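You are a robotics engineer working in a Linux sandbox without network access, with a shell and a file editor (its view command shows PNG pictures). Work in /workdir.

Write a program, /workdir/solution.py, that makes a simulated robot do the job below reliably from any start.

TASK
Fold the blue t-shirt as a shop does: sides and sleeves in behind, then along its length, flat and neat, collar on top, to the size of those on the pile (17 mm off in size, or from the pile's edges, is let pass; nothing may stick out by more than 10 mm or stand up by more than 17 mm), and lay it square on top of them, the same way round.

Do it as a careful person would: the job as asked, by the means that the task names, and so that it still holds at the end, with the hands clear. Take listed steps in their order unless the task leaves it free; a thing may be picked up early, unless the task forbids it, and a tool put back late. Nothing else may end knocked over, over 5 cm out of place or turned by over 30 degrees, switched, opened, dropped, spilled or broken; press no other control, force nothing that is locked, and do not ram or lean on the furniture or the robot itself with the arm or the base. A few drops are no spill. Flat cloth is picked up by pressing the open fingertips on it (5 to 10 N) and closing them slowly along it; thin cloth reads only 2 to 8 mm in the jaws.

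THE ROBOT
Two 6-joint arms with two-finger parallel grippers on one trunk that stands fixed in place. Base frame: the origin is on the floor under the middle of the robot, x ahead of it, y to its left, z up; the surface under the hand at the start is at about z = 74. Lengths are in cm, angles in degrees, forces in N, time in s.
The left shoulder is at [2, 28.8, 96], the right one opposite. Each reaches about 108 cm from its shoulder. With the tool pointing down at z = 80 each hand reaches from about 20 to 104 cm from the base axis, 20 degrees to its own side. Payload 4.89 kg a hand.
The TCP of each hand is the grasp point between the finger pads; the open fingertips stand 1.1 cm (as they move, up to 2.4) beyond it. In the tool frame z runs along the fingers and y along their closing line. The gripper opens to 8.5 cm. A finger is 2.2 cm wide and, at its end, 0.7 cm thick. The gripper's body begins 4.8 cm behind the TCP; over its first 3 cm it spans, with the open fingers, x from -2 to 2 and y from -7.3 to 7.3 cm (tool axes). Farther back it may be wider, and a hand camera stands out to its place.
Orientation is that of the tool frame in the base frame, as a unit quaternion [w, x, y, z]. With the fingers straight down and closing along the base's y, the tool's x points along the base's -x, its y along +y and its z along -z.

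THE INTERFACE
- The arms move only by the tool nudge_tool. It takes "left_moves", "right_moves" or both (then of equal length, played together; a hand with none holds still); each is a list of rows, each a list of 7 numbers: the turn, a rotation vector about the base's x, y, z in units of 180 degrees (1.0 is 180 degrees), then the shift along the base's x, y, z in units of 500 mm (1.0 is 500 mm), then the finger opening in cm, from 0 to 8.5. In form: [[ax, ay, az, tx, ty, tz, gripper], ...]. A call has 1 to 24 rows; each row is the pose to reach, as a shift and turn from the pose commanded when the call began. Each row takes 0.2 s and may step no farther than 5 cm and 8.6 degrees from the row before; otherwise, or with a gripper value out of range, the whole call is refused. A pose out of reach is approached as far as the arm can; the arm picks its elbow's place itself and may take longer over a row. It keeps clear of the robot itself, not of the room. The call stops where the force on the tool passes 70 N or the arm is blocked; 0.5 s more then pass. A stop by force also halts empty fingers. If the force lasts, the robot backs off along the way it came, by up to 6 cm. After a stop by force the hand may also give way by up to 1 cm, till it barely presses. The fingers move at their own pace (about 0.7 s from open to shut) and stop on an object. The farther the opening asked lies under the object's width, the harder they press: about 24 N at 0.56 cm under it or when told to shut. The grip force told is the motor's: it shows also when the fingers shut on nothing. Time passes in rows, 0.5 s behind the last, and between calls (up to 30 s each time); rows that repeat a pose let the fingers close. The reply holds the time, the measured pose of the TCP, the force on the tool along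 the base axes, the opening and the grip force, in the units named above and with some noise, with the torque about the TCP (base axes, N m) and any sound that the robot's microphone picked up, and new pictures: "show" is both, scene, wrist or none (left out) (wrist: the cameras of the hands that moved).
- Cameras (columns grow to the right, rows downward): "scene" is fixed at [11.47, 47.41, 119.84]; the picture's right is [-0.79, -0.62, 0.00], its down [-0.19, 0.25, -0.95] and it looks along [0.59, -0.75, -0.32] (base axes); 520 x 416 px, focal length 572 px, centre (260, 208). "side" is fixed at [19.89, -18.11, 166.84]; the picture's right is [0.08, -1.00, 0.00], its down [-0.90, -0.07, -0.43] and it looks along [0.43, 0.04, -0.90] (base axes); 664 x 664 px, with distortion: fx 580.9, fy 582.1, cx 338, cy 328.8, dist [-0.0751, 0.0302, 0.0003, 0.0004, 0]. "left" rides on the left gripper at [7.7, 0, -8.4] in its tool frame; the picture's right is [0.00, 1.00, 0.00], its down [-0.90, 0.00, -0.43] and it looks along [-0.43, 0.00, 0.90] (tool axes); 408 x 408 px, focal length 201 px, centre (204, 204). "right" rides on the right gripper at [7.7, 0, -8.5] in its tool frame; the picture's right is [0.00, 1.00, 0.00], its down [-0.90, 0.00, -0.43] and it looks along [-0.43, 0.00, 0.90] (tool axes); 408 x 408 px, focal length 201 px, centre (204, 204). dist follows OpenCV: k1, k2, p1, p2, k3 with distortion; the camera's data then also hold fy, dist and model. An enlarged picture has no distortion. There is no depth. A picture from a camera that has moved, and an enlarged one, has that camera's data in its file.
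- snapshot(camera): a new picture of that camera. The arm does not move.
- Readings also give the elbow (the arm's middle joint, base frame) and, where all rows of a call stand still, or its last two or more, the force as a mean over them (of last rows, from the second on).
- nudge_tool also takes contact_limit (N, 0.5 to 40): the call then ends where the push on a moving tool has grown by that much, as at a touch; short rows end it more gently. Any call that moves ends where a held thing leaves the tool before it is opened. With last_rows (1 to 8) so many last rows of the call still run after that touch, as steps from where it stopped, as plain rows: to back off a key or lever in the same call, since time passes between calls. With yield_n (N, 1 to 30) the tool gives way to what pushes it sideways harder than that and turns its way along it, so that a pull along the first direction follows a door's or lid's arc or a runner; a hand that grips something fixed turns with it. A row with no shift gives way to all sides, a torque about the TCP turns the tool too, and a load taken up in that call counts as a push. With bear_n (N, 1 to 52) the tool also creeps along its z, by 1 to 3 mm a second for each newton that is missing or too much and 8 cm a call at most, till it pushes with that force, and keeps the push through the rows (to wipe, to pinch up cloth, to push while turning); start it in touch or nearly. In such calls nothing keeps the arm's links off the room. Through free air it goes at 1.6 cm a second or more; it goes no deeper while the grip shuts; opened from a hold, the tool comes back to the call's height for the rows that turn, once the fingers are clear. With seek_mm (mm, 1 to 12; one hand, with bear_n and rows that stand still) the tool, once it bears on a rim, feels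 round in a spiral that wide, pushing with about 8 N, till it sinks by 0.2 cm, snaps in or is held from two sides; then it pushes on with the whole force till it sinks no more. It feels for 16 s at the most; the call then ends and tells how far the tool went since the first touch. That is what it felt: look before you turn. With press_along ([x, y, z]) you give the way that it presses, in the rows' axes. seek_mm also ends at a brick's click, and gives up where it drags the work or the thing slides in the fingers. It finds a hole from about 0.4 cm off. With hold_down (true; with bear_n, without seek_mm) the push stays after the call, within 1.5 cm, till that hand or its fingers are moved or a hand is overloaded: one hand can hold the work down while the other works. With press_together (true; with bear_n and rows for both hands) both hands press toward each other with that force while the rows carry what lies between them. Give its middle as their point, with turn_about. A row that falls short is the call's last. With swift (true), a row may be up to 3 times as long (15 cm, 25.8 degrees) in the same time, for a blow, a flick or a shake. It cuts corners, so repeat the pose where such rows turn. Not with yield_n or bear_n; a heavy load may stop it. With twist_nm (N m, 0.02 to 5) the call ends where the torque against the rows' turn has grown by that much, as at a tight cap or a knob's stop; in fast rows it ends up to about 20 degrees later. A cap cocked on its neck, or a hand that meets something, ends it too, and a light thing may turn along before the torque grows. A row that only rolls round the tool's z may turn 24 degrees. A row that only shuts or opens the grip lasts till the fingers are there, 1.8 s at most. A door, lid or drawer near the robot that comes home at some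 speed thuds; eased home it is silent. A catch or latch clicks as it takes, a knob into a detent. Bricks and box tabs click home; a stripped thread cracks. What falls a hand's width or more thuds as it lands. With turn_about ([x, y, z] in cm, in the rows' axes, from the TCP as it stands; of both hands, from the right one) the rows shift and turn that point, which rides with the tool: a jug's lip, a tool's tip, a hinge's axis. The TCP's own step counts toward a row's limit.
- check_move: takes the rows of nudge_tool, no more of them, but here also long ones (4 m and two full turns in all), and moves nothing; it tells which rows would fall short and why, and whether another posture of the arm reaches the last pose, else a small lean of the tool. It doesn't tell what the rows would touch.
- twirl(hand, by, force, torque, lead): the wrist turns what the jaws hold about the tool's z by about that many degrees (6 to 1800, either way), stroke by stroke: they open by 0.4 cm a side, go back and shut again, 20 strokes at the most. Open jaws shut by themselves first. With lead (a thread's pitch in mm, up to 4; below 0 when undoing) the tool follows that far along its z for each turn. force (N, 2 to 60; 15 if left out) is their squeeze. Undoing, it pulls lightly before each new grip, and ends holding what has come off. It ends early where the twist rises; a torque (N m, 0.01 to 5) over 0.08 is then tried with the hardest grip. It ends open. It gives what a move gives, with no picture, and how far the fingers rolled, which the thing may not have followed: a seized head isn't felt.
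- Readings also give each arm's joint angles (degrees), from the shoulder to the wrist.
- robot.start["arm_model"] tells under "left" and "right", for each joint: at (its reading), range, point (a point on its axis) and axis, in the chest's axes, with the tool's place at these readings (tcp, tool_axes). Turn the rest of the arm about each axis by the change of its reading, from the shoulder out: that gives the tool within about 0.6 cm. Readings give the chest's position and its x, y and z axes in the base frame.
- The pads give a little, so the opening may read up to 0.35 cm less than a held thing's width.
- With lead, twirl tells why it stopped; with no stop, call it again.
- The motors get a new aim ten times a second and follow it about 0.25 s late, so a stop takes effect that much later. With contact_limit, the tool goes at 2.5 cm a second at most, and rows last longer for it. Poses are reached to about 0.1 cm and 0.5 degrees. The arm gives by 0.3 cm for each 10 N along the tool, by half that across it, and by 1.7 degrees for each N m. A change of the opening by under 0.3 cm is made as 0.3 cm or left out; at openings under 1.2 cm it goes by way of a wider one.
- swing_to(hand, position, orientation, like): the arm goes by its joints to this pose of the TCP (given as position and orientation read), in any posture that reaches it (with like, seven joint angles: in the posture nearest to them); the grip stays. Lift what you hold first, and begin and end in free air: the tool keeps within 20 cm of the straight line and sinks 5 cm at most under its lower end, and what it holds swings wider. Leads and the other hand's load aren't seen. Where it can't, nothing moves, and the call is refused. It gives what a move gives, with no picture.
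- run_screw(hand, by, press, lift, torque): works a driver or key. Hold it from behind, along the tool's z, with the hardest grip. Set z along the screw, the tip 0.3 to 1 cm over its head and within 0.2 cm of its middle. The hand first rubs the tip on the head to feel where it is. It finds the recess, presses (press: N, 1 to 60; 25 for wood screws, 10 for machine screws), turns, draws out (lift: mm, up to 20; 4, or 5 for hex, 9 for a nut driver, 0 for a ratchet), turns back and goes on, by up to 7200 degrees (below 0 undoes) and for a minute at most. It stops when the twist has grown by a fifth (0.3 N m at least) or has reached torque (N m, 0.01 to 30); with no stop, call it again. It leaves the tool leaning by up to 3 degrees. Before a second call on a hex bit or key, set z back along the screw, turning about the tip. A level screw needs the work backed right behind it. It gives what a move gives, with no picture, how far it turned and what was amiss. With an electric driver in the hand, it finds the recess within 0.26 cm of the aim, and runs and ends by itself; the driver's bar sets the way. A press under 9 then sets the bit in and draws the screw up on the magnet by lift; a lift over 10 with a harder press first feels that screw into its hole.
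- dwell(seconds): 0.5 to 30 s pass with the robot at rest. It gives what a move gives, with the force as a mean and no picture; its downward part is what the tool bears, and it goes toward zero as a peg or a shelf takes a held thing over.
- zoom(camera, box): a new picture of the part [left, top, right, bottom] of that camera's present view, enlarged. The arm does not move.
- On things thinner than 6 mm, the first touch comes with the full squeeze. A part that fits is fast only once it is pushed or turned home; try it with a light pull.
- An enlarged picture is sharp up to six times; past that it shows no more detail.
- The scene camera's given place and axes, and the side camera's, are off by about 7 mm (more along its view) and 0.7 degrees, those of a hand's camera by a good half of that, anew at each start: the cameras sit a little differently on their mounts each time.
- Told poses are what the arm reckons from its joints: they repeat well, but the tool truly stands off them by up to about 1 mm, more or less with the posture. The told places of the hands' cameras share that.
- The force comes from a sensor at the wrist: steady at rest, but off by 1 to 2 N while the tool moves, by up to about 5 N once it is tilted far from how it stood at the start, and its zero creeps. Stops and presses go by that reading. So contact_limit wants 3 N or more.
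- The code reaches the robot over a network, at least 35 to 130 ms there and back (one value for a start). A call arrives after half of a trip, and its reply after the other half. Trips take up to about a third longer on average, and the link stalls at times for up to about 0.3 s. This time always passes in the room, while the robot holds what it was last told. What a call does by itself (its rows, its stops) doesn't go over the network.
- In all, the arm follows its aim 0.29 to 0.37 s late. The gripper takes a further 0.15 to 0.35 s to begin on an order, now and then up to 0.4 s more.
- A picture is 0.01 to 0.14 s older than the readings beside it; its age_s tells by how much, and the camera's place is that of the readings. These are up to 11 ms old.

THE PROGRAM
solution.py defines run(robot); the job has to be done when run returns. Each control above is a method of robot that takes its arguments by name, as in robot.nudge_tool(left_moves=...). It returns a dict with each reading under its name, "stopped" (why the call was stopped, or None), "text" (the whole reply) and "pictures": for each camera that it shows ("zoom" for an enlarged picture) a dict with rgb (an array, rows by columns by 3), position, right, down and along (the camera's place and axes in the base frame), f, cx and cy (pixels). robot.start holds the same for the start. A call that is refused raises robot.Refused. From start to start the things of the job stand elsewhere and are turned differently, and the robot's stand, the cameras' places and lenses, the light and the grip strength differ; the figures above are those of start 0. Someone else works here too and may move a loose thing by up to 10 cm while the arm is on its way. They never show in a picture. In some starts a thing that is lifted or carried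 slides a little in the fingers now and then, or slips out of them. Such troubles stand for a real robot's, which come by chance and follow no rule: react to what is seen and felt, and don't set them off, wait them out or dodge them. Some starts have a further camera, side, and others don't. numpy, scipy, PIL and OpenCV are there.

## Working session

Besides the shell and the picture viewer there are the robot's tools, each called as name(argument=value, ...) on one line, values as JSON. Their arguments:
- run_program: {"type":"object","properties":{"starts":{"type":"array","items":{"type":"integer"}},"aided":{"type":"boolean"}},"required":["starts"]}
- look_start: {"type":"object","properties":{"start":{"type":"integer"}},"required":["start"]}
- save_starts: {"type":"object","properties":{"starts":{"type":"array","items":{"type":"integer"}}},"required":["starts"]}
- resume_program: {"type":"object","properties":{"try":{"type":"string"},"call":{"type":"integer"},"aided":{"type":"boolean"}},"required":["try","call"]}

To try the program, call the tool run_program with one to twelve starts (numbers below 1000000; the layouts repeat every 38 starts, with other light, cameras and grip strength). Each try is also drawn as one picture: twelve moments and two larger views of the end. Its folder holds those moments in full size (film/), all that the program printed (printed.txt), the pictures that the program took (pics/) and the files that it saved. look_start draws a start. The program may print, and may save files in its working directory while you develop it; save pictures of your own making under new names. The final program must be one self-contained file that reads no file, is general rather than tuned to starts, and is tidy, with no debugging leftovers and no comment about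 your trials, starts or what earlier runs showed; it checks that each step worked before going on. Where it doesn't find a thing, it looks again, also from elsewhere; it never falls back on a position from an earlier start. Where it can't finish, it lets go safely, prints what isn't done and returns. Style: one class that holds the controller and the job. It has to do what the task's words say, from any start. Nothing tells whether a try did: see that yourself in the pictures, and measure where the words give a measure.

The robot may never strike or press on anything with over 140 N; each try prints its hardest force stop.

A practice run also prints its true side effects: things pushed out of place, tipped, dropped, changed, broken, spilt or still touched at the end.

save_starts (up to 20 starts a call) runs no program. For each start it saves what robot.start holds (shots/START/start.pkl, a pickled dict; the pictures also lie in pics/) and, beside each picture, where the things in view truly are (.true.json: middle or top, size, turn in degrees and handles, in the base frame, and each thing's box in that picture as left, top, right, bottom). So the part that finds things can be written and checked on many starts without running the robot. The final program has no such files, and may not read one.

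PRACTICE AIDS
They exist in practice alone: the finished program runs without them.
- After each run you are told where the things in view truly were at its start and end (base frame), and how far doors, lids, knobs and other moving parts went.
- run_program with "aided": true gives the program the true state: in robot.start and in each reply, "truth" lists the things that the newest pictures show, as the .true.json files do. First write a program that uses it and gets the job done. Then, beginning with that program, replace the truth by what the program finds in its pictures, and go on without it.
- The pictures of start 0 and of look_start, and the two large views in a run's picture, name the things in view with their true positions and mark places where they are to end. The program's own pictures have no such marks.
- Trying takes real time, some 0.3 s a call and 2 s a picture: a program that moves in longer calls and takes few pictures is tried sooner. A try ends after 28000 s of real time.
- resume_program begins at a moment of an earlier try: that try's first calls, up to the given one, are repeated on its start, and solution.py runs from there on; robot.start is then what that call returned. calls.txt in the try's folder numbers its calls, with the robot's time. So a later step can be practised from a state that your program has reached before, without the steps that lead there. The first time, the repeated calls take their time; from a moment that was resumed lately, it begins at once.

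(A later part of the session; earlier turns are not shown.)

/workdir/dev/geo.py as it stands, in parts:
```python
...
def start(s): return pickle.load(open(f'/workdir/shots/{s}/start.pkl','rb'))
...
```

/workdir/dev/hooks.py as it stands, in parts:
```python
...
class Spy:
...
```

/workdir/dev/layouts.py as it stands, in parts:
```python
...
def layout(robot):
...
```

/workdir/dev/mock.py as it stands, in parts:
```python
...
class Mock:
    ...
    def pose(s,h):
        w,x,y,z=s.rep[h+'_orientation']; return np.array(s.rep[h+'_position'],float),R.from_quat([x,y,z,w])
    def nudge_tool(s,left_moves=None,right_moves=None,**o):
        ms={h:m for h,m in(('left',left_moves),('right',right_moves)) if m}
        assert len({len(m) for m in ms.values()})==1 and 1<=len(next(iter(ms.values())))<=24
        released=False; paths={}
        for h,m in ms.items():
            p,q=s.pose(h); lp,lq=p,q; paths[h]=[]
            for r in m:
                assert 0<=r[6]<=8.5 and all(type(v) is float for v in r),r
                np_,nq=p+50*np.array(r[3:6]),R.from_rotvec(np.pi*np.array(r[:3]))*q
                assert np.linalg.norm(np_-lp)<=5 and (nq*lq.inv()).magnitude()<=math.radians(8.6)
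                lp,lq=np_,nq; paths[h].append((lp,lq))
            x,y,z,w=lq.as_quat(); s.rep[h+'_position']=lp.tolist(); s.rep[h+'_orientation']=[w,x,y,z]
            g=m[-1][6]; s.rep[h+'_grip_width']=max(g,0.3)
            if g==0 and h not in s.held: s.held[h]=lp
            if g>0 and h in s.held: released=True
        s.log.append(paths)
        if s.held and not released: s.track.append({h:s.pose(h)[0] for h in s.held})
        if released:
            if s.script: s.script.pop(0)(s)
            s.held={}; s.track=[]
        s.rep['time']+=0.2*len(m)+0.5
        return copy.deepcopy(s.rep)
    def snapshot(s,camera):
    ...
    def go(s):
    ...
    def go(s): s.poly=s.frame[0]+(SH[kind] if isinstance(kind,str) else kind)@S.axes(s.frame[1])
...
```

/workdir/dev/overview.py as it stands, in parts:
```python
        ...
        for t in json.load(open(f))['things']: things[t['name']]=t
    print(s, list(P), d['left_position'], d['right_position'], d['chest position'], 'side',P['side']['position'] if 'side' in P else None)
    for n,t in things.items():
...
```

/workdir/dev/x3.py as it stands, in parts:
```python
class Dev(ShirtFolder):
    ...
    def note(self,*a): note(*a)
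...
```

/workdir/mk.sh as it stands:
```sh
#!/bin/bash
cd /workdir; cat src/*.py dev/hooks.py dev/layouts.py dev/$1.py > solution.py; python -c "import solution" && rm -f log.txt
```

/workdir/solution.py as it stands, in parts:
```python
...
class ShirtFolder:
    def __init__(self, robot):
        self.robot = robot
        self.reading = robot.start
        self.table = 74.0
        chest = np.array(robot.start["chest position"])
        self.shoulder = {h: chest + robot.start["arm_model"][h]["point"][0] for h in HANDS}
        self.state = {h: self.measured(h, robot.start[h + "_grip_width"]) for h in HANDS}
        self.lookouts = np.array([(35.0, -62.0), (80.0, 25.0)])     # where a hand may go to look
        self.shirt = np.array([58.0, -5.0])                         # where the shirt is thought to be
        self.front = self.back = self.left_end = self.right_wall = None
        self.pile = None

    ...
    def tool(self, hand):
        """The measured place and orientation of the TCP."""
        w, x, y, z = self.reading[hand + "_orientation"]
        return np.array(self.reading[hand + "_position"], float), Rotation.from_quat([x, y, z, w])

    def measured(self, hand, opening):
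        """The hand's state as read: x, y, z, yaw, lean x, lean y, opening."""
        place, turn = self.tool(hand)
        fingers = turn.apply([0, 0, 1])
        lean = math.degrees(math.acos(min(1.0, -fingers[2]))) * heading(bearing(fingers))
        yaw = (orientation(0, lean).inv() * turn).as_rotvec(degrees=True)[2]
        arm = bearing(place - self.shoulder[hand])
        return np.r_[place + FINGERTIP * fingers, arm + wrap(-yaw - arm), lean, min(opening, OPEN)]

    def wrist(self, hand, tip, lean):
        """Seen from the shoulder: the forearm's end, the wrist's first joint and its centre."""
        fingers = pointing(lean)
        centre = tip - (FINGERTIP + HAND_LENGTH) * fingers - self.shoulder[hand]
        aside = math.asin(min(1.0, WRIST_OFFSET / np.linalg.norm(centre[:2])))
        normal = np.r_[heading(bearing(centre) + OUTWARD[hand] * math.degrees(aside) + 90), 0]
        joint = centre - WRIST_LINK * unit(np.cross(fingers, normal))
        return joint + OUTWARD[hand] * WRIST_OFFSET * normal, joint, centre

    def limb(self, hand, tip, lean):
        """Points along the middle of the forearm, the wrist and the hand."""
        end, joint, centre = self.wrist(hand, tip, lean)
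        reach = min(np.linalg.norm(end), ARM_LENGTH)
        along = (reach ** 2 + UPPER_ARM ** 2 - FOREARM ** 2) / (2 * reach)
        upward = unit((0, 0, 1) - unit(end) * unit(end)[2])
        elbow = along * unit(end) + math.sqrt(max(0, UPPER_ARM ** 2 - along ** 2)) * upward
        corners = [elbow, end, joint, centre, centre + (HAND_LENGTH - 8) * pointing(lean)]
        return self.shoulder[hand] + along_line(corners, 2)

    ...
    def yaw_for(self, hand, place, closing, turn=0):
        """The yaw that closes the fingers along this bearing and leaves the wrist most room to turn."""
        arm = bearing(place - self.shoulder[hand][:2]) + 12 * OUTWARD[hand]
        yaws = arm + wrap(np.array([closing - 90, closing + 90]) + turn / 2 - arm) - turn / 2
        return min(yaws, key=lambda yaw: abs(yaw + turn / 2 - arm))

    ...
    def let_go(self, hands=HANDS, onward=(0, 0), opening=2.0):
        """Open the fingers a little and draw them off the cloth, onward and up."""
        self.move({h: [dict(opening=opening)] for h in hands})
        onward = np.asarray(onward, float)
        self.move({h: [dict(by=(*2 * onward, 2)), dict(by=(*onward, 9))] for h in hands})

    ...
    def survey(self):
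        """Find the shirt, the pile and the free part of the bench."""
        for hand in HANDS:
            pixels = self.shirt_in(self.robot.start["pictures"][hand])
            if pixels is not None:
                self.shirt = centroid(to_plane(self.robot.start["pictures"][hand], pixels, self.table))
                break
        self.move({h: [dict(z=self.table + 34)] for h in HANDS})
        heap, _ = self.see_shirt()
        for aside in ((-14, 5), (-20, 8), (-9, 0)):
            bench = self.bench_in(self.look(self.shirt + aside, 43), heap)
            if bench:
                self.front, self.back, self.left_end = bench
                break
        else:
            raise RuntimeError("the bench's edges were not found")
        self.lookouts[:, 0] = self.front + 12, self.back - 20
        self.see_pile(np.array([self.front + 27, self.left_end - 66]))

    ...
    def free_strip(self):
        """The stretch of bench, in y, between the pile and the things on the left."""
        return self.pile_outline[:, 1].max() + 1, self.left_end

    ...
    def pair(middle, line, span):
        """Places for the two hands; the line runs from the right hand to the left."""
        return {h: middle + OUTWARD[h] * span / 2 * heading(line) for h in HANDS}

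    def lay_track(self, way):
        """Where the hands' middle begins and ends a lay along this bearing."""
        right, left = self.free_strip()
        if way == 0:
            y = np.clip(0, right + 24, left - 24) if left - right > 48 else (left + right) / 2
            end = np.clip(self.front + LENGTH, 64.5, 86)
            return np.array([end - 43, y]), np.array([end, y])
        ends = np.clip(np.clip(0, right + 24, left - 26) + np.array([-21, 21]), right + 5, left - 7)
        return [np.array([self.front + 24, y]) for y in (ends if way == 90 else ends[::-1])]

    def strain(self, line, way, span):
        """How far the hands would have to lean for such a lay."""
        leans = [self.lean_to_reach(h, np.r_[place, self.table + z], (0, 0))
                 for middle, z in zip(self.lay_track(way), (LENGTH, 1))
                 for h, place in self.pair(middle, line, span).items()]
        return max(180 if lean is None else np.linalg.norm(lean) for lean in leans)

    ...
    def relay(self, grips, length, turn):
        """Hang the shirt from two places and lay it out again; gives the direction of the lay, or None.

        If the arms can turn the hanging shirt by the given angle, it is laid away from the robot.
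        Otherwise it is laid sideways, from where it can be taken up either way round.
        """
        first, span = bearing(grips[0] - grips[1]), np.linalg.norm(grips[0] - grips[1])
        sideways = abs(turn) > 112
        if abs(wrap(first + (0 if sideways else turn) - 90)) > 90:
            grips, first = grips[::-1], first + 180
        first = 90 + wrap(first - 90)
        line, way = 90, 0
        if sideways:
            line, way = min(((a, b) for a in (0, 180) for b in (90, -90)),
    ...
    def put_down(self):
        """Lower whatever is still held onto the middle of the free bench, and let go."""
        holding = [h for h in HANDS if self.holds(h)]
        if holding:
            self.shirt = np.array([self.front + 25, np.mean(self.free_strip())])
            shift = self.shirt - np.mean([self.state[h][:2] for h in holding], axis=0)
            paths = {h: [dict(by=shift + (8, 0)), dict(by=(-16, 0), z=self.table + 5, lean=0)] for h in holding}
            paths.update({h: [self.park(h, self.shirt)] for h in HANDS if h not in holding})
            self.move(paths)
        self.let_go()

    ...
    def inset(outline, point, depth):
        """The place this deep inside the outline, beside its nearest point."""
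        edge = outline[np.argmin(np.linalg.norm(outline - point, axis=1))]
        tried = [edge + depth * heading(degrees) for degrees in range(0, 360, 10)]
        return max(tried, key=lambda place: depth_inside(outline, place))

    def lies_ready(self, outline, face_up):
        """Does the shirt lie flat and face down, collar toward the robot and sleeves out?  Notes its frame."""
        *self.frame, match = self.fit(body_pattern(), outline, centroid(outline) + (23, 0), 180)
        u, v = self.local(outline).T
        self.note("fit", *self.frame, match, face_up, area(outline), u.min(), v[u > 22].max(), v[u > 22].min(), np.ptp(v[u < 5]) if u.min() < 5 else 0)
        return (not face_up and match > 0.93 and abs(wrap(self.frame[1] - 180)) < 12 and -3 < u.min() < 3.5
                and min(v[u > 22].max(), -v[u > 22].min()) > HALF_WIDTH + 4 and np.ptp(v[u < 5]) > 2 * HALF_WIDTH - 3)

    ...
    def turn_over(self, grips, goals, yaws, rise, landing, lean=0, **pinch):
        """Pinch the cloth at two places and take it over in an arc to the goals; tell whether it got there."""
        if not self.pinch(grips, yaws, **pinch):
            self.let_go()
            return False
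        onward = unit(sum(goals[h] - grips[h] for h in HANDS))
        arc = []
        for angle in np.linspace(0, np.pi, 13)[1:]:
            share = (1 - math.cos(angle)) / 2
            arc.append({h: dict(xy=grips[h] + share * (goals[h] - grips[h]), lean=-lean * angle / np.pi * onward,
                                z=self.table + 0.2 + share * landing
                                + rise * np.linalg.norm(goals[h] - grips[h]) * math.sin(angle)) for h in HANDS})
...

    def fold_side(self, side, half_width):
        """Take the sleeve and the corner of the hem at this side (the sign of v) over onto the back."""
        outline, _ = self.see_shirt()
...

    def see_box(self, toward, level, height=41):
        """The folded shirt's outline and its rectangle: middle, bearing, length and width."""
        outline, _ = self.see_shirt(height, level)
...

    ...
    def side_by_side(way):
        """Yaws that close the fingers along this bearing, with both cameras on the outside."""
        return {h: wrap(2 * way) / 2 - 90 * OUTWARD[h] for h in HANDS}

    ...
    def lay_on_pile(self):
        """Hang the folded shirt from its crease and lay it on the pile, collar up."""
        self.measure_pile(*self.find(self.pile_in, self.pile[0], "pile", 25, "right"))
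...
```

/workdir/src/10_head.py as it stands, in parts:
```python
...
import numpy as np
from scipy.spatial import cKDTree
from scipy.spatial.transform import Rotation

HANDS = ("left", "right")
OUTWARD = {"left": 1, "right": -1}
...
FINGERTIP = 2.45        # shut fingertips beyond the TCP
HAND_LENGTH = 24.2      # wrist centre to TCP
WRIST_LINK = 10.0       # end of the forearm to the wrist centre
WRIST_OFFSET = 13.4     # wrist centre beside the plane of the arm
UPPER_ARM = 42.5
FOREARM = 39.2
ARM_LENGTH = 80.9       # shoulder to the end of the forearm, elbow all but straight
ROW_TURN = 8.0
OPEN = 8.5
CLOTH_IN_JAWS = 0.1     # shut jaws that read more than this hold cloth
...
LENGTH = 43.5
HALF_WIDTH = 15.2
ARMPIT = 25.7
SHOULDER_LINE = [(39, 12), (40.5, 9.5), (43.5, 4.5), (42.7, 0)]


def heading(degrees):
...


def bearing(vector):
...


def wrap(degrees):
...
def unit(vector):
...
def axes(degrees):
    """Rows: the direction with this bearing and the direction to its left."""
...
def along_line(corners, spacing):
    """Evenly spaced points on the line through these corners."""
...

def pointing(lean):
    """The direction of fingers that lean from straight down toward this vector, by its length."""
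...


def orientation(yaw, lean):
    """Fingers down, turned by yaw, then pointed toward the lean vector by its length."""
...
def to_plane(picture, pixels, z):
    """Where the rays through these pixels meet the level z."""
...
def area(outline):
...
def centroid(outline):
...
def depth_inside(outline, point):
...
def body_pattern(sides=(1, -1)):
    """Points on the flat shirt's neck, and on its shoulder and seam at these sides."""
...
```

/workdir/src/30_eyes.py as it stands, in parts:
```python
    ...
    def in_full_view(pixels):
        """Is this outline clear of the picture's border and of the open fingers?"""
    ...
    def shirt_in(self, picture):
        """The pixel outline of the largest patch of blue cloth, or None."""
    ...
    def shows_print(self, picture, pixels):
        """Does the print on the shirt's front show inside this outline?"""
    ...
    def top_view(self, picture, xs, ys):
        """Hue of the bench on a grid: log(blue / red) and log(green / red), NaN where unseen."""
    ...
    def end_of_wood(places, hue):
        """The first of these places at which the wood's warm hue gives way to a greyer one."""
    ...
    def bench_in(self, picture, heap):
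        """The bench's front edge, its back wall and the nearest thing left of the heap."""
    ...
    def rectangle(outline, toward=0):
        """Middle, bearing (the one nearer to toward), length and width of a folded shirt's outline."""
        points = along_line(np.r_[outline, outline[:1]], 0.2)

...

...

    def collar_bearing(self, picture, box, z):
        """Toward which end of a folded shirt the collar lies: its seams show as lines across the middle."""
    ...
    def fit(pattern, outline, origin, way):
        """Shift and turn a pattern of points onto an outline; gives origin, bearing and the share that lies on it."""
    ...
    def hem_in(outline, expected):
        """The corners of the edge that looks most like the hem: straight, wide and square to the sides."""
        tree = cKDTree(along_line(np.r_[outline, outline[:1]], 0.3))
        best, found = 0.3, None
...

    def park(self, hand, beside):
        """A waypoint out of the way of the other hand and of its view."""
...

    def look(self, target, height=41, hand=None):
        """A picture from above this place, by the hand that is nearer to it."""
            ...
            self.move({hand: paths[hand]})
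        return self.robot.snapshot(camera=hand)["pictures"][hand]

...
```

```bash
cd /workdir; cp -r src out/src_021; python - <<'E'
s=open('src/10_head.py').read()
s=s.replace("from scipy.spatial import cKDTree\n","from scipy.optimize import least_squares\nfrom scipy.spatial import cKDTree, distance\n")
s=s.replace("ROW_TURN = 8.0\n","""ARM_FOLDED = 20.0       # the same with the arm drawn in as far as it can be
ARMS_APART = 12.5       # least distance between the arms' middle lines
MOST_LEAN = 68.0
CAMERA_RIM = (10.5, 0, -11)     # the hand camera's outer edge, from the fingertips in tool axes
ROW_TURN = 8.0
""")
s=s.replace('''def pointing(lean):''','''def closed(outline, spacing=0.2):
    """Evenly spaced points all round an outline."""
    return along_line(np.r_[outline, outline[:1]], spacing)


def both(**change):
    """A step that makes the same change to both hands."""
    return {hand: change for hand in HANDS}


def pointing(lean):''')
open('src/10_head.py','w').write(s)
E
cat > src/20_control.py <<'E'
class ShirtFolder:
    def __init__(self, robot):
        self.robot = robot
        self.reading = robot.start
        self.table = 74.0
        chest = np.array(robot.start["chest position"])
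        self.shoulder = {h: chest + robot.start["arm_model"][h]["point"][0] for h in HANDS}
        self.state = {h: self.measured(h, robot.start[h + "_grip_width"]) for h in HANDS}
        self.lookouts = np.array([(35.0, -62.0), (80.0, 25.0)])     # where the right hand may go to look
        self.shirt = np.array([58.0, -5.0])                         # where the shirt is thought to be
        self.frame = None                                           # the flat shirt's origin and bearing
        self.front = self.back = self.left_end = self.right_wall = None
        self.pile = self.pile_outline = self.pile_top = None

    # ------------------------------------------------------------------ arms

    def tool(self, hand):
        """The measured place and orientation of the TCP."""
        w, x, y, z = self.reading[hand + "_orientation"]
        return np.array(self.reading[hand + "_position"], float), Rotation.from_quat([x, y, z, w])

    def measured(self, hand, opening):
        """The hand's state as read: x, y, z, yaw, lean x, lean y, opening."""
        place, turn = self.tool(hand)
        fingers = turn.apply([0, 0, 1])
        lean = math.degrees(math.acos(min(1.0, -fingers[2]))) * heading(bearing(fingers))
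        yaw = (orientation(0, lean).inv() * turn).as_rotvec(degrees=True)[2]
        arm = bearing(place - self.shoulder[hand])
        return np.r_[place + FINGERTIP * fingers, arm + wrap(-yaw - arm), lean, min(opening, OPEN)]

    def wrist(self, hand, state):
        """Seen from the shoulder: the forearm's end, the wrist's first joint and its centre."""
        fingers = pointing(state[4:6])
        centre = state[:3] - (FINGERTIP + HAND_LENGTH) * fingers - self.shoulder[hand]
        aside = math.asin(min(1.0, WRIST_OFFSET / np.linalg.norm(centre[:2])))
        normal = np.r_[heading(bearing(centre) + OUTWARD[hand] * math.degrees(aside) + 90), 0]
        joint = centre - WRIST_LINK * unit(np.cross(fingers, normal))
        return joint + OUTWARD[hand] * WRIST_OFFSET * normal, joint, centre

    def reach(self, hand, state):
        return np.linalg.norm(self.wrist(hand, state)[0])

    def limb(self, hand, state):
        """Points along the middle of the forearm, the wrist and the hand."""
        end, joint, centre = self.wrist(hand, state)
        reach = min(np.linalg.norm(end), ARM_LENGTH)
        along = (reach ** 2 + UPPER_ARM ** 2 - FOREARM ** 2) / (2 * reach)
        upward = unit((0, 0, 1) - unit(end) * unit(end)[2])
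        elbow = along * unit(end) + math.sqrt(max(0, UPPER_ARM ** 2 - along ** 2)) * upward
        corners = np.array([elbow, end, joint, centre, centre + (HAND_LENGTH - 8) * pointing(state[4:6])])
        return self.shoulder[hand] + np.linspace(corners[:-1], corners[1:], 16).reshape(-1, 3)

    def gap(self, states):
        return distance.cdist(*(self.limb(h, states[h]) for h in HANDS)).min()

    def within_reach(self, hand, state):
        """The state, with the fingers pointed outward as much more as the arm needs."""
        outward = MOST_LEAN * unit((state[:3] - self.shoulder[hand])[:2])
        for share in np.linspace(0, 1, 69):
            tried = self.changed(state, lean=(1 - share) * state[4:6] + share * outward)
            if self.reach(hand, tried) < ARM_LENGTH:
                break
        return tried

    def strains(self, states):
        """By how much the arms overreach, or come too near the trunk, each other or the wall."""
        reaches = np.array([self.reach(h, states[h]) for h in HANDS])
        leans = np.array([np.linalg.norm(states[h][4:6]) for h in HANDS])
        right = states["right"]
        camera = right[:3] + orientation(right[3], right[4:6]).apply(CAMERA_RIM)
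        rightmost = min(self.limb("right", right)[:, 1].min() - 7, camera[1] - 2.5)
        return np.maximum(0, np.r_[reaches - ARM_LENGTH, ARM_FOLDED - reaches, (leans - MOST_LEAN) / 3,
                                   ARMS_APART - self.gap(states), self.right_wall - rightmost])

    def eased(self, route):
        """The route, with the hands leaning as little otherwise as will take the strains out of it."""
        eased, relief = [], np.zeros(4)
        for states in route:
            def leaning(more):
                return {h: self.changed(states[h], lean=states[h][4:6] + lean)
                        for h, lean in zip(HANDS, more.reshape(2, 2))}

            def misfit(more):
                return np.r_[more, more - relief, 100 * self.strains(leaning(more))]

            if self.strains(states).any() or np.abs(relief).max() > 0.5:
                relief = least_squares(misfit, relief, x_scale=10, ftol=1e-3, max_nfev=25).x
            eased.append(leaning(relief))
        return eased

    def yaw_for(self, hand, place, closing, turn=0):
        """The yaw that closes the fingers along this bearing and leaves the wrist most room to turn."""
        arm = bearing(place - self.shoulder[hand][:2]) + 12 * OUTWARD[hand]
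        yaws = arm + wrap(np.array([closing - 90, closing + 90]) + turn / 2 - arm) - turn / 2
        return min(yaws, key=lambda yaw: abs(yaw + turn / 2 - arm))

    # ------------------------------------------------------------ controller

    @staticmethod
    def changed(state, xy=None, z=None, by=None, yaw=None, lean=None, opening=None):
        state = state.copy()
        for part, value in ((slice(0, 2), xy), (2, z), (3, yaw), (slice(4, 6), lean), (6, opening)):
            if value is not None:
                state[part] = value
        if by is not None:
            state[:len(by)] += by
        return state

    def route(self, steps, pace=4.5):
        """Both hands' states along these steps, each of which holds changes to one hand or both."""
        states, route = self.state, []
        for step in steps:
            goals = {h: self.changed(states[h], **step.get(h, {})) for h in HANDS}
            ways = {h: (goals[h] - states[h]) * (1, 1, 1, 1, 1, 1, 0) for h in HANDS}
            count = math.ceil(max(max(np.linalg.norm(way[:3]) / pace, np.linalg.norm(way[3:]) / ROW_TURN, 1)
                                  for way in ways.values()))
            route += [{h: goals[h] - rest / count * ways[h] for h in HANDS} for rest in reversed(range(count))]
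            states = goals
        return route

    def rows(self, route):
        """The poses and openings for both hands along a route, in steps that the robot accepts."""
        rows, last = [], {h: self.tool(h) for h in HANDS}
        for states in route:
            shifts, turns = {}, {}
            for hand in HANDS:
                state = self.within_reach(hand, states[hand])
                shifts[hand] = state[:3] - FINGERTIP * pointing(state[4:6]) - last[hand][0]
                turns[hand] = (orientation(state[3], state[4:6]) * last[hand][1].inv()).as_rotvec(degrees=True)
            parts = math.ceil(max(max(np.linalg.norm(shifts[h]) / 4.9, np.linalg.norm(turns[h]) / 8.5, 1) for h in HANDS))
            for part in np.arange(1, parts + 1) / parts:
                rows.append({h: (last[h][0] + part * shifts[h],
                                 Rotation.from_rotvec(part * turns[h], degrees=True) * last[h][1], states[h][6])
                             for h in HANDS})
            last = rows[-1]
        return rows

    def send(self, rows, **options):
        for hand in rows[0]:
            place, turn = self.tool(hand)
            options[hand + "_moves"] = [
                [*((q * turn.inv()).as_rotvec() / np.pi).tolist(), *((p - place) / 50).tolist(), float(opening)]
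                for p, q, opening in (row[hand] for row in rows)]
        self.reading = self.robot.nudge_tool(**options)

    def follow(self, route, **options):
        """Take the hands along a route; tell whether they arrived."""
        rows = self.rows(route)
        calls = math.ceil(len(rows) / 24)
        for call in range(calls):
            part = rows[call * len(rows) // calls:(call + 1) * len(rows) // calls]
            self.send(part, **options)
            if self.reading["stopped"] or any(np.linalg.norm(self.tool(h)[0] - part[-1][h][0]) > 1.5 for h in HANDS):
                self.state = {h: self.measured(h, part[-1][h][2]) for h in HANDS}
                return False
        self.state = route[-1]
        return True

    def move(self, steps, pace=4.5, **options):
        return self.follow(self.route(steps, pace), **options)

    def park(self, hand, beside):
        """The change that takes a hand out of the way of the other and of its view."""
        return dict(xy=(min(beside[0], 50), beside[1] + 29 * OUTWARD[hand]), z=self.table + 32,
                    yaw=0, lean=0, opening=OPEN)

    def travel(self, goal):
        """Take the empty hands through free air to this step, one after the other where they would meet."""
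        for _ in range(2):
            up = {h: dict(z=max(self.state[h][2], self.table + 11)) for h in HANDS}
            orders = [[goal]] + [[{h: goal[h]}, goal] for h in HANDS]
            orders += [[{h: self.park(h, self.shirt)}, {other: goal[other]}, goal] for h, other in (HANDS, HANDS[::-1])]
            best, chosen = -1, None
            for order in orders:
                route = self.route([up, *order])
                gaps = [self.gap({h: self.within_reach(h, states[h]) for h in HANDS}) for states in route]
                if min(gaps) > best:
                    best, chosen = min(gaps), route
                if best > min(ARMS_APART + 3, gaps[0], gaps[-1]) - 0.3:
                    break
            if self.follow(chosen):
                return True
            for hand in sorted(HANDS, key=lambda h: self.state[h][0]):
                self.move([{hand: dict(by=(-4, 4 * OUTWARD[hand], 2))}])
        return False

    def holds(self, hand):
        return self.state[hand][6] == 0 and self.reading[hand + "_grip_width"] > CLOTH_IN_JAWS

    def pinch(self, places, yaws, opening=3.5, thickness=0.4):
        """Press the open fingertips on the cloth and shut them; tell whether both hands hold it."""
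        above = {h: dict(xy=places[h], z=self.table + 10, yaw=yaws[h], lean=0, opening=opening) for h in HANDS}
        if self.travel(above) and self.move([both(z=self.table + thickness)]):
            self.send([{h: (*self.tool(h), gap) for h in HANDS} for gap in (opening, opening, 0, 0, 0)], bear_n=7)
            self.state = {h: self.changed(self.state[h], z=self.measured(h, 0)[2], opening=0) for h in HANDS}
        if all(self.holds(h) for h in HANDS):
            return True
        self.let_go()
        return False

    def carry(self, steps, pace=4.5, **options):
        """Take both hands through these steps; tell whether they arrived and still hold the cloth."""
        return self.follow(self.eased(self.route(steps, pace)), **options) and all(self.holds(h) for h in HANDS)

    def let_go(self, onward=(0, 0), opening=2.0, rise=2.0):
        """Open the fingers a little and draw them off the cloth, onward and up."""
        self.move([both(opening=opening)])
        self.move([both(by=(*onward, rise)), both(by=(*np.multiply(onward, 0.3), 11 - rise))], 3)
E
python - <<'E'
s=open('/workdir/src/30_eyes.py').read()
s=s.replace("along_line(np.r_[outline, outline[:1]], 0.2)","closed(outline)").replace("along_line(np.r_[outline, outline[:1]], 0.3)","closed(outline, 0.3)")
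s=s[:s.index("    def park(self")]+'''    def look(self, target, height):
        """A picture from above this place, by the right hand."""
        above = dict(xy=target + (7.7 - 0.14 * (height + 11), 0), z=self.table + height, yaw=0, lean=0, opening=OPEN)
        self.travel({"right": above, "left": self.park("left", target)})
        return self.robot.snapshot(camera="right")["pictures"]["right"]

    def find(self, detect, guess, name, height):
        """Look for a thing until it is in full view; gives the picture and its outline in pixels."""
        for aside in ((0, 0), (0, -25), (0, 22), (-15, -10), (12, -10)):
            target = guess + aside
            for rise in (0, 3, 8):
                picture = self.look(np.clip(target, *self.lookouts), height + rise)
                pixels = detect(picture)
                if pixels is None:
                    break
                if self.in_full_view(pixels):
                    return picture, pixels
                outline = to_plane(picture, pixels, self.table)
                target = (outline.min(axis=0) + outline.max(axis=0)) / 2
        raise RuntimeError(f"the {name} was not found")

    def see_shirt(self, height=41, level=0.5):
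        """The outline of the shirt, which lies at this level above the bench, and whether its front shows."""
        picture, pixels = self.find(self.shirt_in, self.shirt, "blue t-shirt", height)
        outline = closed(to_plane(picture, pixels, self.table + level))
        self.shirt = (outline.min(axis=0) + outline.max(axis=0)) / 2
        return outline, self.shows_print(picture, pixels)

'''
open('/workdir/src/30_eyes.py','w').write(s)
E
cat > src/40_spread.py <<'E'
    # ---------------------------------------------------------------- survey

    def survey(self):
        """Find the shirt, the pile and the free part of the bench."""
        for hand in HANDS:
            pixels = self.shirt_in(self.robot.start["pictures"][hand])
            if pixels is not None:
                self.shirt = centroid(to_plane(self.robot.start["pictures"][hand], pixels, self.table))
                break
        self.move([both(z=self.table + 34)])
        heap, _ = self.see_shirt()
        for aside in ((-14, 5), (-20, 8), (-9, 0)):
            bench = self.bench_in(self.look(self.shirt + aside, 43), heap)
            if bench:
                self.front, self.back, self.left_end = bench
                break
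        else:
            raise RuntimeError("the bench's edges were not found")
        self.lookouts[:, 0] = self.front + 12, self.back - 20
        picture, pixels = self.find(self.pile_in, np.array([self.front + 27, self.left_end - 66]), "pile", 38)
        self.pile_outline = to_plane(picture, pixels, self.table + 3)
        self.right_wall = self.wall_in(picture, centroid(self.pile_outline))
        self.lookouts[0, 1] = self.right_wall + 21

    def wall_in(self, picture, beside):
        """The y of the wall to the right of this place."""
        xs, ys = beside[0] + np.arange(-20, 10, 0.5), beside[1] - np.arange(0, 50, 0.5)
        hue = self.top_view(picture, xs, ys)[..., 0].T
        hue[:, (xs < self.front + 1) | (xs > self.back - 1)] = np.nan
        hue[hue < np.nanpercentile(hue[:20], 80) - 0.3] = np.nan
        return self.end_of_wood(ys, hue) or beside[1] - 18

    def see_pile(self):
        """Measure the pile: its height by a light touch, then its middle, collar's bearing, length and width."""
        picture, pixels = self.find(self.pile_in, centroid(self.pile_outline), "pile", 25)
        if self.pile_top is None:
            middle = centroid(to_plane(picture, pixels, self.table + 3))
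            self.move([{"right": dict(xy=middle, z=self.table + 10, opening=0)}])
            self.move([{"right": dict(z=self.table + 0.5)}], 0.4, contact_limit=3)
            self.pile_top = self.state["right"][2]
        self.pile_outline = to_plane(picture, pixels, self.pile_top - 0.6)
        collar = self.collar_bearing(picture, self.rectangle(self.pile_outline), self.pile_top)
        middle, way, length, width = self.rectangle(self.pile_outline, collar)
        self.pile = middle, way, length + PILE_RIM, width + PILE_RIM

    def free_strip(self):
        """The stretch of bench, in y, between the pile and the things on the left."""
        return self.pile_outline[:, 1].max() + 1, self.left_end

    # ------------------------------------------------------------- spreading

    @staticmethod
    def pair(middle, line, span):
        """Places for the two hands; the line runs from the right hand to the left."""
        return {h: middle + OUTWARD[h] * span / 2 * heading(line) for h in HANDS}

    def lay_track(self, way):
        """Where the hands' middle begins and ends a lay along this bearing."""
        right, left = self.free_strip()
        if way == 0:
            y = np.clip(0, right + 24, left - 24) if left - right > 48 else (left + right) / 2
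            return np.array([max(21.5, self.front - 7), y]), np.array([min(86, self.front + 48), y])
        ends = np.clip(np.clip(0, right + 24, left - 26) + np.array([-21, 21]), right + 5, left - 7)
        return [np.array([self.front + 24, y]) for y in (ends if way == 90 else ends[::-1])]

    def lean_needed(self, line, way, span):
        """How far the hands would have to lean for such a lay."""
        return max(np.linalg.norm(self.within_reach(h, np.r_[place, self.table + z, 0, 0, 0, 0])[4:6])
                   for middle, z in zip(self.lay_track(way), (LENGTH, 1))
                   for h, place in self.pair(middle, line, span).items())

    def relay(self, grips, length, turn):
        """Hang the shirt from two places and lay it out again; gives the direction of the lay, or None.

        If the arms can turn the hanging shirt by the given angle, it is laid away from the robot.
        Otherwise it is laid sideways, from where it can be taken up either way round.
        """
        first, span = bearing(grips[0] - grips[1]), np.linalg.norm(grips[0] - grips[1])
        sideways = abs(turn) > 112
        if abs(wrap(first + (0 if sideways else turn) - 90)) > 90:
            grips, first = grips[::-1], first + 180
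        first = 90 + wrap(first - 90)
        line, way = 90, 0
        if sideways:
            line, way = min(((a, b) for a in (0, 180) for b in (90, -90)),
                            key=lambda c: max(25, self.lean_needed(*c, span + 4)) + abs(c[0] - first) / 20)
        places = dict(zip(HANDS, grips))
        yaws = {h: self.yaw_for(h, places[h], first + 90, line - first) for h in HANDS}
        if not self.pinch(places, yaws):
            return None

        def step(at, height, now=line, **more):
            return {h: dict(xy=place, z=self.table + height, yaw=yaws[h] + now - first, **more)
                    for h, place in self.pair(at, now, span).items()}

        middle = (grips[0] + grips[1]) / 2
        above = (middle + self.shirt) / 2
        held = self.carry([step(middle, 6, first), step(above, 24, first)])
        if held:
            span = min(span + 7, 33)
            self.carry([step(above, 24, first)], 0.45, contact_limit=3)
            span = np.linalg.norm((self.state["left"] - self.state["right"])[:2]) - 1.2
            held = all(self.holds(h) for h in HANDS)
        begin, end = self.lay_track(way)
        ahead = heading(way)
        landed = begin + min(np.linalg.norm(end - begin) - 9, 36) * ahead
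        hang = [step(above, length, first)]
        hang += [step(above + share * (begin - above), length + 3, first + share * (line - first),
                      lean=-20 * share * ahead * (way == 0)) for share in (0.25, 0.5, 0.75, 1, 1, 1)]
        lay = [step(begin + ahead, length - 1), step(landed, 6.5, lean=0), step(end, 1.3)]
        held = held and self.carry(hang) and self.carry(lay, 4)
        self.shirt = end - 21 * ahead
        if not held:
            self.put_down()
            return None
        self.let_go(2 * ahead)
        return ahead

    def put_down(self):
        """Lower whatever is still held onto the middle of the free bench, and let go."""
        holding = [h for h in HANDS if self.holds(h)]
        if holding:
            self.shirt = np.array([self.front + 25, np.mean(self.free_strip())])
            shift = self.shirt - np.mean([self.state[h][:2] for h in holding], axis=0)
            idle = {h: self.park(h, self.shirt) for h in HANDS if h not in holding}
            self.follow(self.eased(self.route([
                idle, {h: dict(by=shift + (8, 0), lean=0) for h in holding},
                {h: dict(by=(-16, 0), z=self.table + 5) for h in holding}])))
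        self.let_go()

    @staticmethod
    def inset(outline, point, depth):
        """The place this deep inside the outline, beside its nearest point."""
        edge = outline[np.argmin(np.linalg.norm(outline - point, axis=1))]
        tried = [edge + depth * heading(degrees) for degrees in range(0, 360, 10)]
        return max(tried, key=lambda place: depth_inside(outline, place))

    def local(self, points):
        return (points - self.frame[0]) @ axes(self.frame[1]).T

    def placed(self, u, v):
        return self.frame[0] + np.array([u, v]) @ axes(self.frame[1])

    def lies_ready(self, outline, face_up):
        """Does the shirt lie flat and face down, collar toward the robot and sleeves out?  Notes its frame."""
        *self.frame, match = self.fit(body_pattern(), outline, centroid(outline) + (23, 0), 180)
        u, v = self.local(outline).T
        return (not face_up and match > 0.93 and abs(wrap(self.frame[1] - 180)) < 12 and -3 < u.min() < 3.5
                and min(v[u > 22].max(), -v[u > 22].min()) > HALF_WIDTH + 4 and np.ptp(v[u < 5]) > 2 * HALF_WIDTH - 3)

    def spread(self):
        """Hang and lay the shirt until it lies ready to be folded; gives its outline then, or None."""
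        hem_end = np.zeros(2)
        for _ in range(6):
            outline, face_up = self.see_shirt()
            if self.lies_ready(outline, face_up):
                return outline
            hem = self.hem_in(outline, hem_end) if area(outline) > 650 else None
            if hem:
                left, right, inward = hem
                across = 1.6 * unit(right - left)
                grips = [left + across + 1.2 * inward, right - across + 1.2 * inward]
                ahead = self.relay(grips, 42, wrap(180 * (not face_up) - bearing(inward)))
            else:
                hull = cv2.convexHull(outline.astype(np.float32))[:, 0]
                gaps = distance.cdist(hull, hull)
                tips = hull[list(np.unravel_index(np.argmax(gaps * (gaps < 32)), gaps.shape))]
                ahead = self.relay([self.inset(outline, tip, 2.2) for tip in tips], 38, 180)
            hem_end = np.zeros(2) if ahead is None else ahead if hem else -ahead
        return None

E
cat > src/50_fold.py <<'E'
    # --------------------------------------------------------------- folding

    def turn_over(self, grips, goals, yaws, rise, landing, lean, **pinch):
        """Pinch the cloth at two places and take it over in an arc to the goals; tell whether it got there."""
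        if not self.pinch(grips, yaws, **pinch):
            return False
        onward = unit(sum(goals[h] - grips[h] for h in HANDS))
        arc = []
        for angle in np.linspace(0, np.pi, 13)[1:]:
            share = (1 - math.cos(angle)) / 2
            arc.append({h: dict(xy=grips[h] + share * (goals[h] - grips[h]), lean=-lean * angle / np.pi * onward,
                                z=self.table + 0.2 + share * landing
                                + rise * np.linalg.norm(goals[h] - grips[h]) * math.sin(angle)) for h in HANDS})
        held = self.carry(arc)
        self.let_go(self.sweep[0] * onward, rise=self.sweep[1])
        return held

    def fold_side(self, outline, side):
        """Take the sleeve and the corner of the hem at this side (the sign of v) over onto the back."""
        u, v = (self.local(outline) * (1, side)).T
        cuff = u[(u > ARMPIT - 4) & (v > v[u > ARMPIT - 4].max() - 1)].mean()
        corner = u[v > HALF_WIDTH - 4].min() + 2
        near, far = HANDS[::-side]
        grips, goals, yaws = {}, {}, {}
        for hand, at, line in ((near, cuff, self.pile[3] / 2 - 0.2), (far, corner, self.pile[3] / 2 - 0.7)):
            edge = np.percentile(v[(abs(u - at) < 1) & (v > 5)], 80)
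            grips[hand] = self.placed(at, side * (edge - 1.2))
            goals[hand] = self.placed(at, side * (2 * line - edge + 3.45))
            yaws[hand] = self.yaw_for(hand, grips[hand], self.frame[1] + 90)
        return self.turn_over(grips, goals, yaws, 0.4, 1.2, 35)

    def see_box(self, toward, level, height=41):
        """The folded shirt's outline and its rectangle: middle, bearing, length and width."""
        outline, _ = self.see_shirt(height, level)
        return outline, self.rectangle(outline, toward)

    @staticmethod
    def end_grips(outline, box, margin, depth):
        """Two places inside the end of a folded shirt that is opposite its collar: this far from sides and end."""
        middle, way, length, width = box
        u, v = ((outline - middle) @ axes(way).T).T
        centre = (v[u < 6 - length / 2].max() + v[u < 6 - length / 2].min()) / 2
        places = []
        for side in centre + np.array([-1, 1]) * max(6.3, width / 2 - margin):
            end = np.median(np.sort(u[abs(v - side) < 1])[:10])
            places.append(middle + (end + depth, side) @ axes(way))
        return dict(zip(HANDS, sorted(places, key=lambda place: -place[1])))

    @staticmethod
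    def side_by_side(way):
        """Yaws that close the fingers along this bearing, with both cameras on the outside."""
        return {h: wrap(2 * way) / 2 - 90 * OUTWARD[h] for h in HANDS}

    def fold_length(self, outline, box):
        """Take the hem over to just short of the shoulders."""
        grips = self.end_grips(outline, box, 2.2, 1.3)
        inward = heading(box[1])
        crease = box[0] + (box[2] / 2 - self.pile[2] - 0.4) * inward
        goals = {h: grips[h] + (2 * (crease - grips[h]) @ inward - 1.75) * inward for h in HANDS}
        return self.turn_over(grips, goals, self.side_by_side(box[1]), 0.37, 1.8, 30, thickness=0.6)

    # --------------------------------------------------------------- piling

    def pile_steps(self, length, span):
        """The steps by which a folded shirt that hangs from its crease is laid on the pile."""
        middle, way, _, _ = self.pile
        end, hanging, yaws = 1.8 - length / 2, length - 1.5, self.side_by_side(way)
        path = [(hanging + 2, hanging + 3, 20)] * 4 + [
            (hanging + 2, hanging + 1, 20), (hanging - 1, hanging - 2.5, 20),
            (13, 11.5, 25), (6, 4.5, 35), (0, 1.6, self.pile_lean)]
        return [{h: dict(xy=place, z=self.pile_top + height, yaw=yaws[h], lean=lean * heading(way))
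                 for h, place in self.pair(middle + (end + ahead) * heading(way), way + 90, span).items()}
                for ahead, height, lean in path]

    def lay_on_pile(self, outline, box):
        """Hang the folded shirt from its crease and lay it on the pile, collar up."""
        grips = self.end_grips(outline, box, 2.0, 1.5)
        lay = self.pile_steps(box[2], np.linalg.norm(grips["left"] - grips["right"]) + 0.5)
        if not self.pinch(grips, self.side_by_side(box[1]), self.crease_opening, 1.2):
            return False
        lift = [{h: dict(xy=grips[h] + shift * heading(box[1]), z=self.table + height) for h in HANDS}
                for shift, height in ((0.5, 7.5), (4.5, 16.5), (6.5, 24.5), (8, 30))]
        if not (self.carry(lift + lay[:4], 3.5) and self.carry(lay[4:], 3)):
            self.put_down()
            return False
        self.let_go(-self.sweep[0] * heading(self.pile[1]), 3.0, self.sweep[1])
        self.shirt = self.pile[0]
        return True
E
python - <<'E'
s=open('/workdir/src/10_head.py').read()
s=s.replace("(42.7, 0)]\n","(42.7, 0)]\nPILE_RIM = 0.7          # the pile's shaded rim, which its outline leaves out\n")
open('/workdir/src/10_head.py','w').write(s)
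E
cat > dev/x5.py <<'E'
class Dev(ShirtFolder):
    sweep=(1.5,2); pile_lean=40; crease_opening=4.5
    def lies_ready(s,o,f):
        r=super().lies_ready(o,f); u,v=s.local(o).T
        note('fit',r,*s.frame,f,area(o),u.min(),v[u>22].max(),v[u>22].min()); return r
    def profile(f,tag):
        m,way=f.pile[:2]; d=way-90
        f.travel({'left':dict(xy=m-20*heading(d),z=f.table+16,yaw=way-90,lean=64*heading(d),opening=OPEN),'right':dict(xy=(35,min(m[1]-8,-40)),z=f.table+34,yaw=0,lean=0,opening=OPEN)})
        f.move([{'left':dict(z=f.table+11.5)}]); f.robot.snapshot(camera='left'); note('profile',tag)
        f.move([{'left':dict(z=f.table+20)}])
    def pats(f):
        m,way=f.pile[:2]
        f.look(m,22)
        for a,b in ((2,0),(6,0),(-3,0),(-8,0),(-7,6),(0,6),(6,6),(6,-6),(0,-6),(-7,-6)):
            p=m+np.array([a,b])@axes(way)
            f.move([{'right':dict(xy=p,z=f.pile_top+6,yaw=way-90 if way>0 else way+90,opening=3,lean=(0,-20 if p[1]<f.right_wall+22 else 0))},{'right':dict(z=f.pile_top+2.5)}])
            f.move([{'right':dict(z=f.pile_top-0.3)}],0.5,contact_limit=10)
            f.move([{'right':dict(z=f.pile_top+6)}])
@guarded
def run(robot):
    f=Dev(Spy(robot)); s,L=layout(robot); k=ORDER.index(s) if s in ORDER else 0
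    f.sweep=[(1.5,2),(4,0.5)][k%2]; f.pile_lean=[40,40,55,55][k%4]; f.crease_opening=[4.5,3.8][k//4%2]
    note('variant',s,f.sweep,f.pile_lean,f.crease_opening)
    f.survey(); f.see_pile(); note('bench',f.front,f.back,f.left_end,f.right_wall,L['off'],'pile',*f.pile,f.pile_top,L['pile'],L['yaw']+90)
    o=f.spread()
    if o is None: return
    if not f.fold_side(o,1): return
    o,_=f.see_shirt(); *f.frame,match=f.fit(body_pattern([-1]),o,*f.frame); u,v=f.local(o).T
    note('side',*f.frame,match,[[round(g(v[abs(u-a)<1]),1) for a in (4,12,20,28,36)] for g in (min,max)])
    if not f.fold_side(o,-1): return
    o,box=f.see_box(180,0.8); note('strip',*box)
    if not f.fold_length(o,box): return
    f.see_pile(); o,box=f.see_box(180,1.3,28); note('package',*box,'pile',*f.pile)
    if not f.lay_on_pile(o,box): return
    o,box=f.see_box(f.pile[1],f.pile_top-f.table+1.3,28); note('final',(box[0]-f.pile[0])@axes(f.pile[1]).T,box[1]-f.pile[1],*box[2:])
    f.profile('a'); f.pats()
    o,box=f.see_box(f.pile[1],f.pile_top-f.table+1.3,28); note('final2',(box[0]-f.pile[0])@axes(f.pile[1]).T,box[1]-f.pile[1],*box[2:])
    f.profile('b')
ORDER=[0,9,13,3,30,32,2,37,16,15,17,26]
E
./mk.sh x5 && python - <<'E'
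s=open('/workdir/dev/mock.py').read()
s=s.replace("        s.log.append(paths)\n","""        if 'contact_limit' in o and len(s.held)==1:
            p=s.rep['right_position']
            if p[2]<80.6: p[2]=80.6; s.rep['stopped']='touch'
        else: s.rep['stopped']=None
        s.log.append(paths)
""").replace("        if released:\n            if s.script:","        if released:\n            if s.script and len(s.held)==2:")
open('/workdir/dev/mock.py','w').write(s)
E
time python dev/mock.py 0 9 30; grep -e '  >' -e Error /tmp/log.txt | cut -c1-200; tail -5 /tmp/log.txt
```

```text
0 time 192 left 0
9 time 189 left 0
30 time 193 left 0
  > variant 0.0 [1.5, 2.0] 40.0 4.5
  > bench 32.97 94.97 23.97 -74.99 [0.0, 0.0] pile [52.65, -51.0] 28.0 22.53 18.62 78.15 [52.7, -51.0] 28.0
  > fit False [88.42, -19.17] 144.92 False 301.67 18.29 19.58 0.4
  > fit False [86.65, -9.16] 175.57 False 840.67 16.61 16.91 -21.61
  > fit True [82.11, -0.02] 179.98 False 1334.45 0.25 21.24 -21.22
  > side [82.08, -0.09] 179.98 1.0 [[-15.3, -15.3, -15.3, -21.0, -16.8], [8.9, 9.0, 9.0, 9.0, 9.0]]
  > strip [60.21, 0.05] 180.0 42.81 18.03
  > package [49.75, -0.02] 180.0 21.83 17.71 pile [52.66, -50.98] 28.0 22.56 18.61
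  > final [-0.05, -0.02] 0.0 22.28 17.96
  > profile a
  > final2 [-0.04, -0.05] 0.0 22.32 17.96
  > profile b
  > variant 9.0 [4.0, 0.5] 40.0 4.5
  > bench 47.97 109.97 29.16 -69.89 [15.0, 5.0] pile [73.98, -38.89] 17.0 22.56 18.64 78.15 [74.0, -38.9] 17.0
  > fit False [108.61, -22.56] 144.0 False 302.08 18.24 19.44 0.12
  > fit False [101.28, -5.26] 175.92 False 841.11 16.67 16.88 -21.68
  > fit True [87.01, 0.04] -179.87 False 1337.39 0.1 21.23 -21.28
  > side [86.99, -0.09] 179.94 1.0 [[-15.3, -15.3, -15.3, -21.0, -16.7], [8.9, 8.9, 9.0, 9.0, 9.0]]
  > strip [65.27, 0.07] 180.0 43.25 18.04
  > package [54.72, -0.01] 180.0 22.0 17.7 pile [73.97, -38.88] 17.0 22.57 18.62
  > final [-0.07, 0.0] 0.0 22.27 17.92
  > profile a
  > final2 [-0.04, 0.0] 0.0 22.34 17.97
  > profile b
  > variant 30.0 [1.5, 2.0] 40.0 3.8
  > bench 23.3 84.8 28.97 -69.81 [-10.0, 5.0] pile [55.04, -45.8] -31.0 22.51 18.59 78.15 [55.1, -45.8] -31.0
  > fit False [88.26, -20.11] 145.18 False 301.33 18.54 19.51 0.29
  > fit False [76.98, -5.14] 175.57 False 840.67 16.61 16.91 -21.61
  > fit True [72.44, 0.0] 179.98 False 1334.45 0.25 21.24 -21.22
  > side [72.41, -0.07] 179.98 1.0 [[-15.3, -15.3, -15.3, -21.0, -16.8], [8.9, 9.0, 9.0, 9.0, 9.0]]
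  > strip [50.54, 0.08] 180.0 42.81 18.03
  > package [40.08, 0.01] 180.0 21.83 17.71 pile [55.07, -45.79] -31.0 22.53 18.64
  > final [-0.07, 0.01] 0.0 22.29 17.99
  > profile a
  > final2 [-0.05, 0.03] 0.0 22.33 17.95
  > profile b
[112] nudg follow<travel t=191 |l [66.5, -26.8, 91.1] F0 w8.5 g0 |r [35.0, -53.8, 110.4] F0 w8.5 g0
[113] nudg follow<profile t=192 |l [66.5, -26.8, 86.6] F0 w8.5 g0 |r [35.0, -53.8, 110.4] F0 w8.5 g0
[114] snap profile t=0
  > profile b
[115] nudg follow<profile t=193 |l [66.5, -26.8, 95.1] F0 w8.5 g0 |r [35.0, -53.8, 110.4] F0 w8.5 g0
real	0m5.745s
user	0m5.697s
sys	0m0.224s
```

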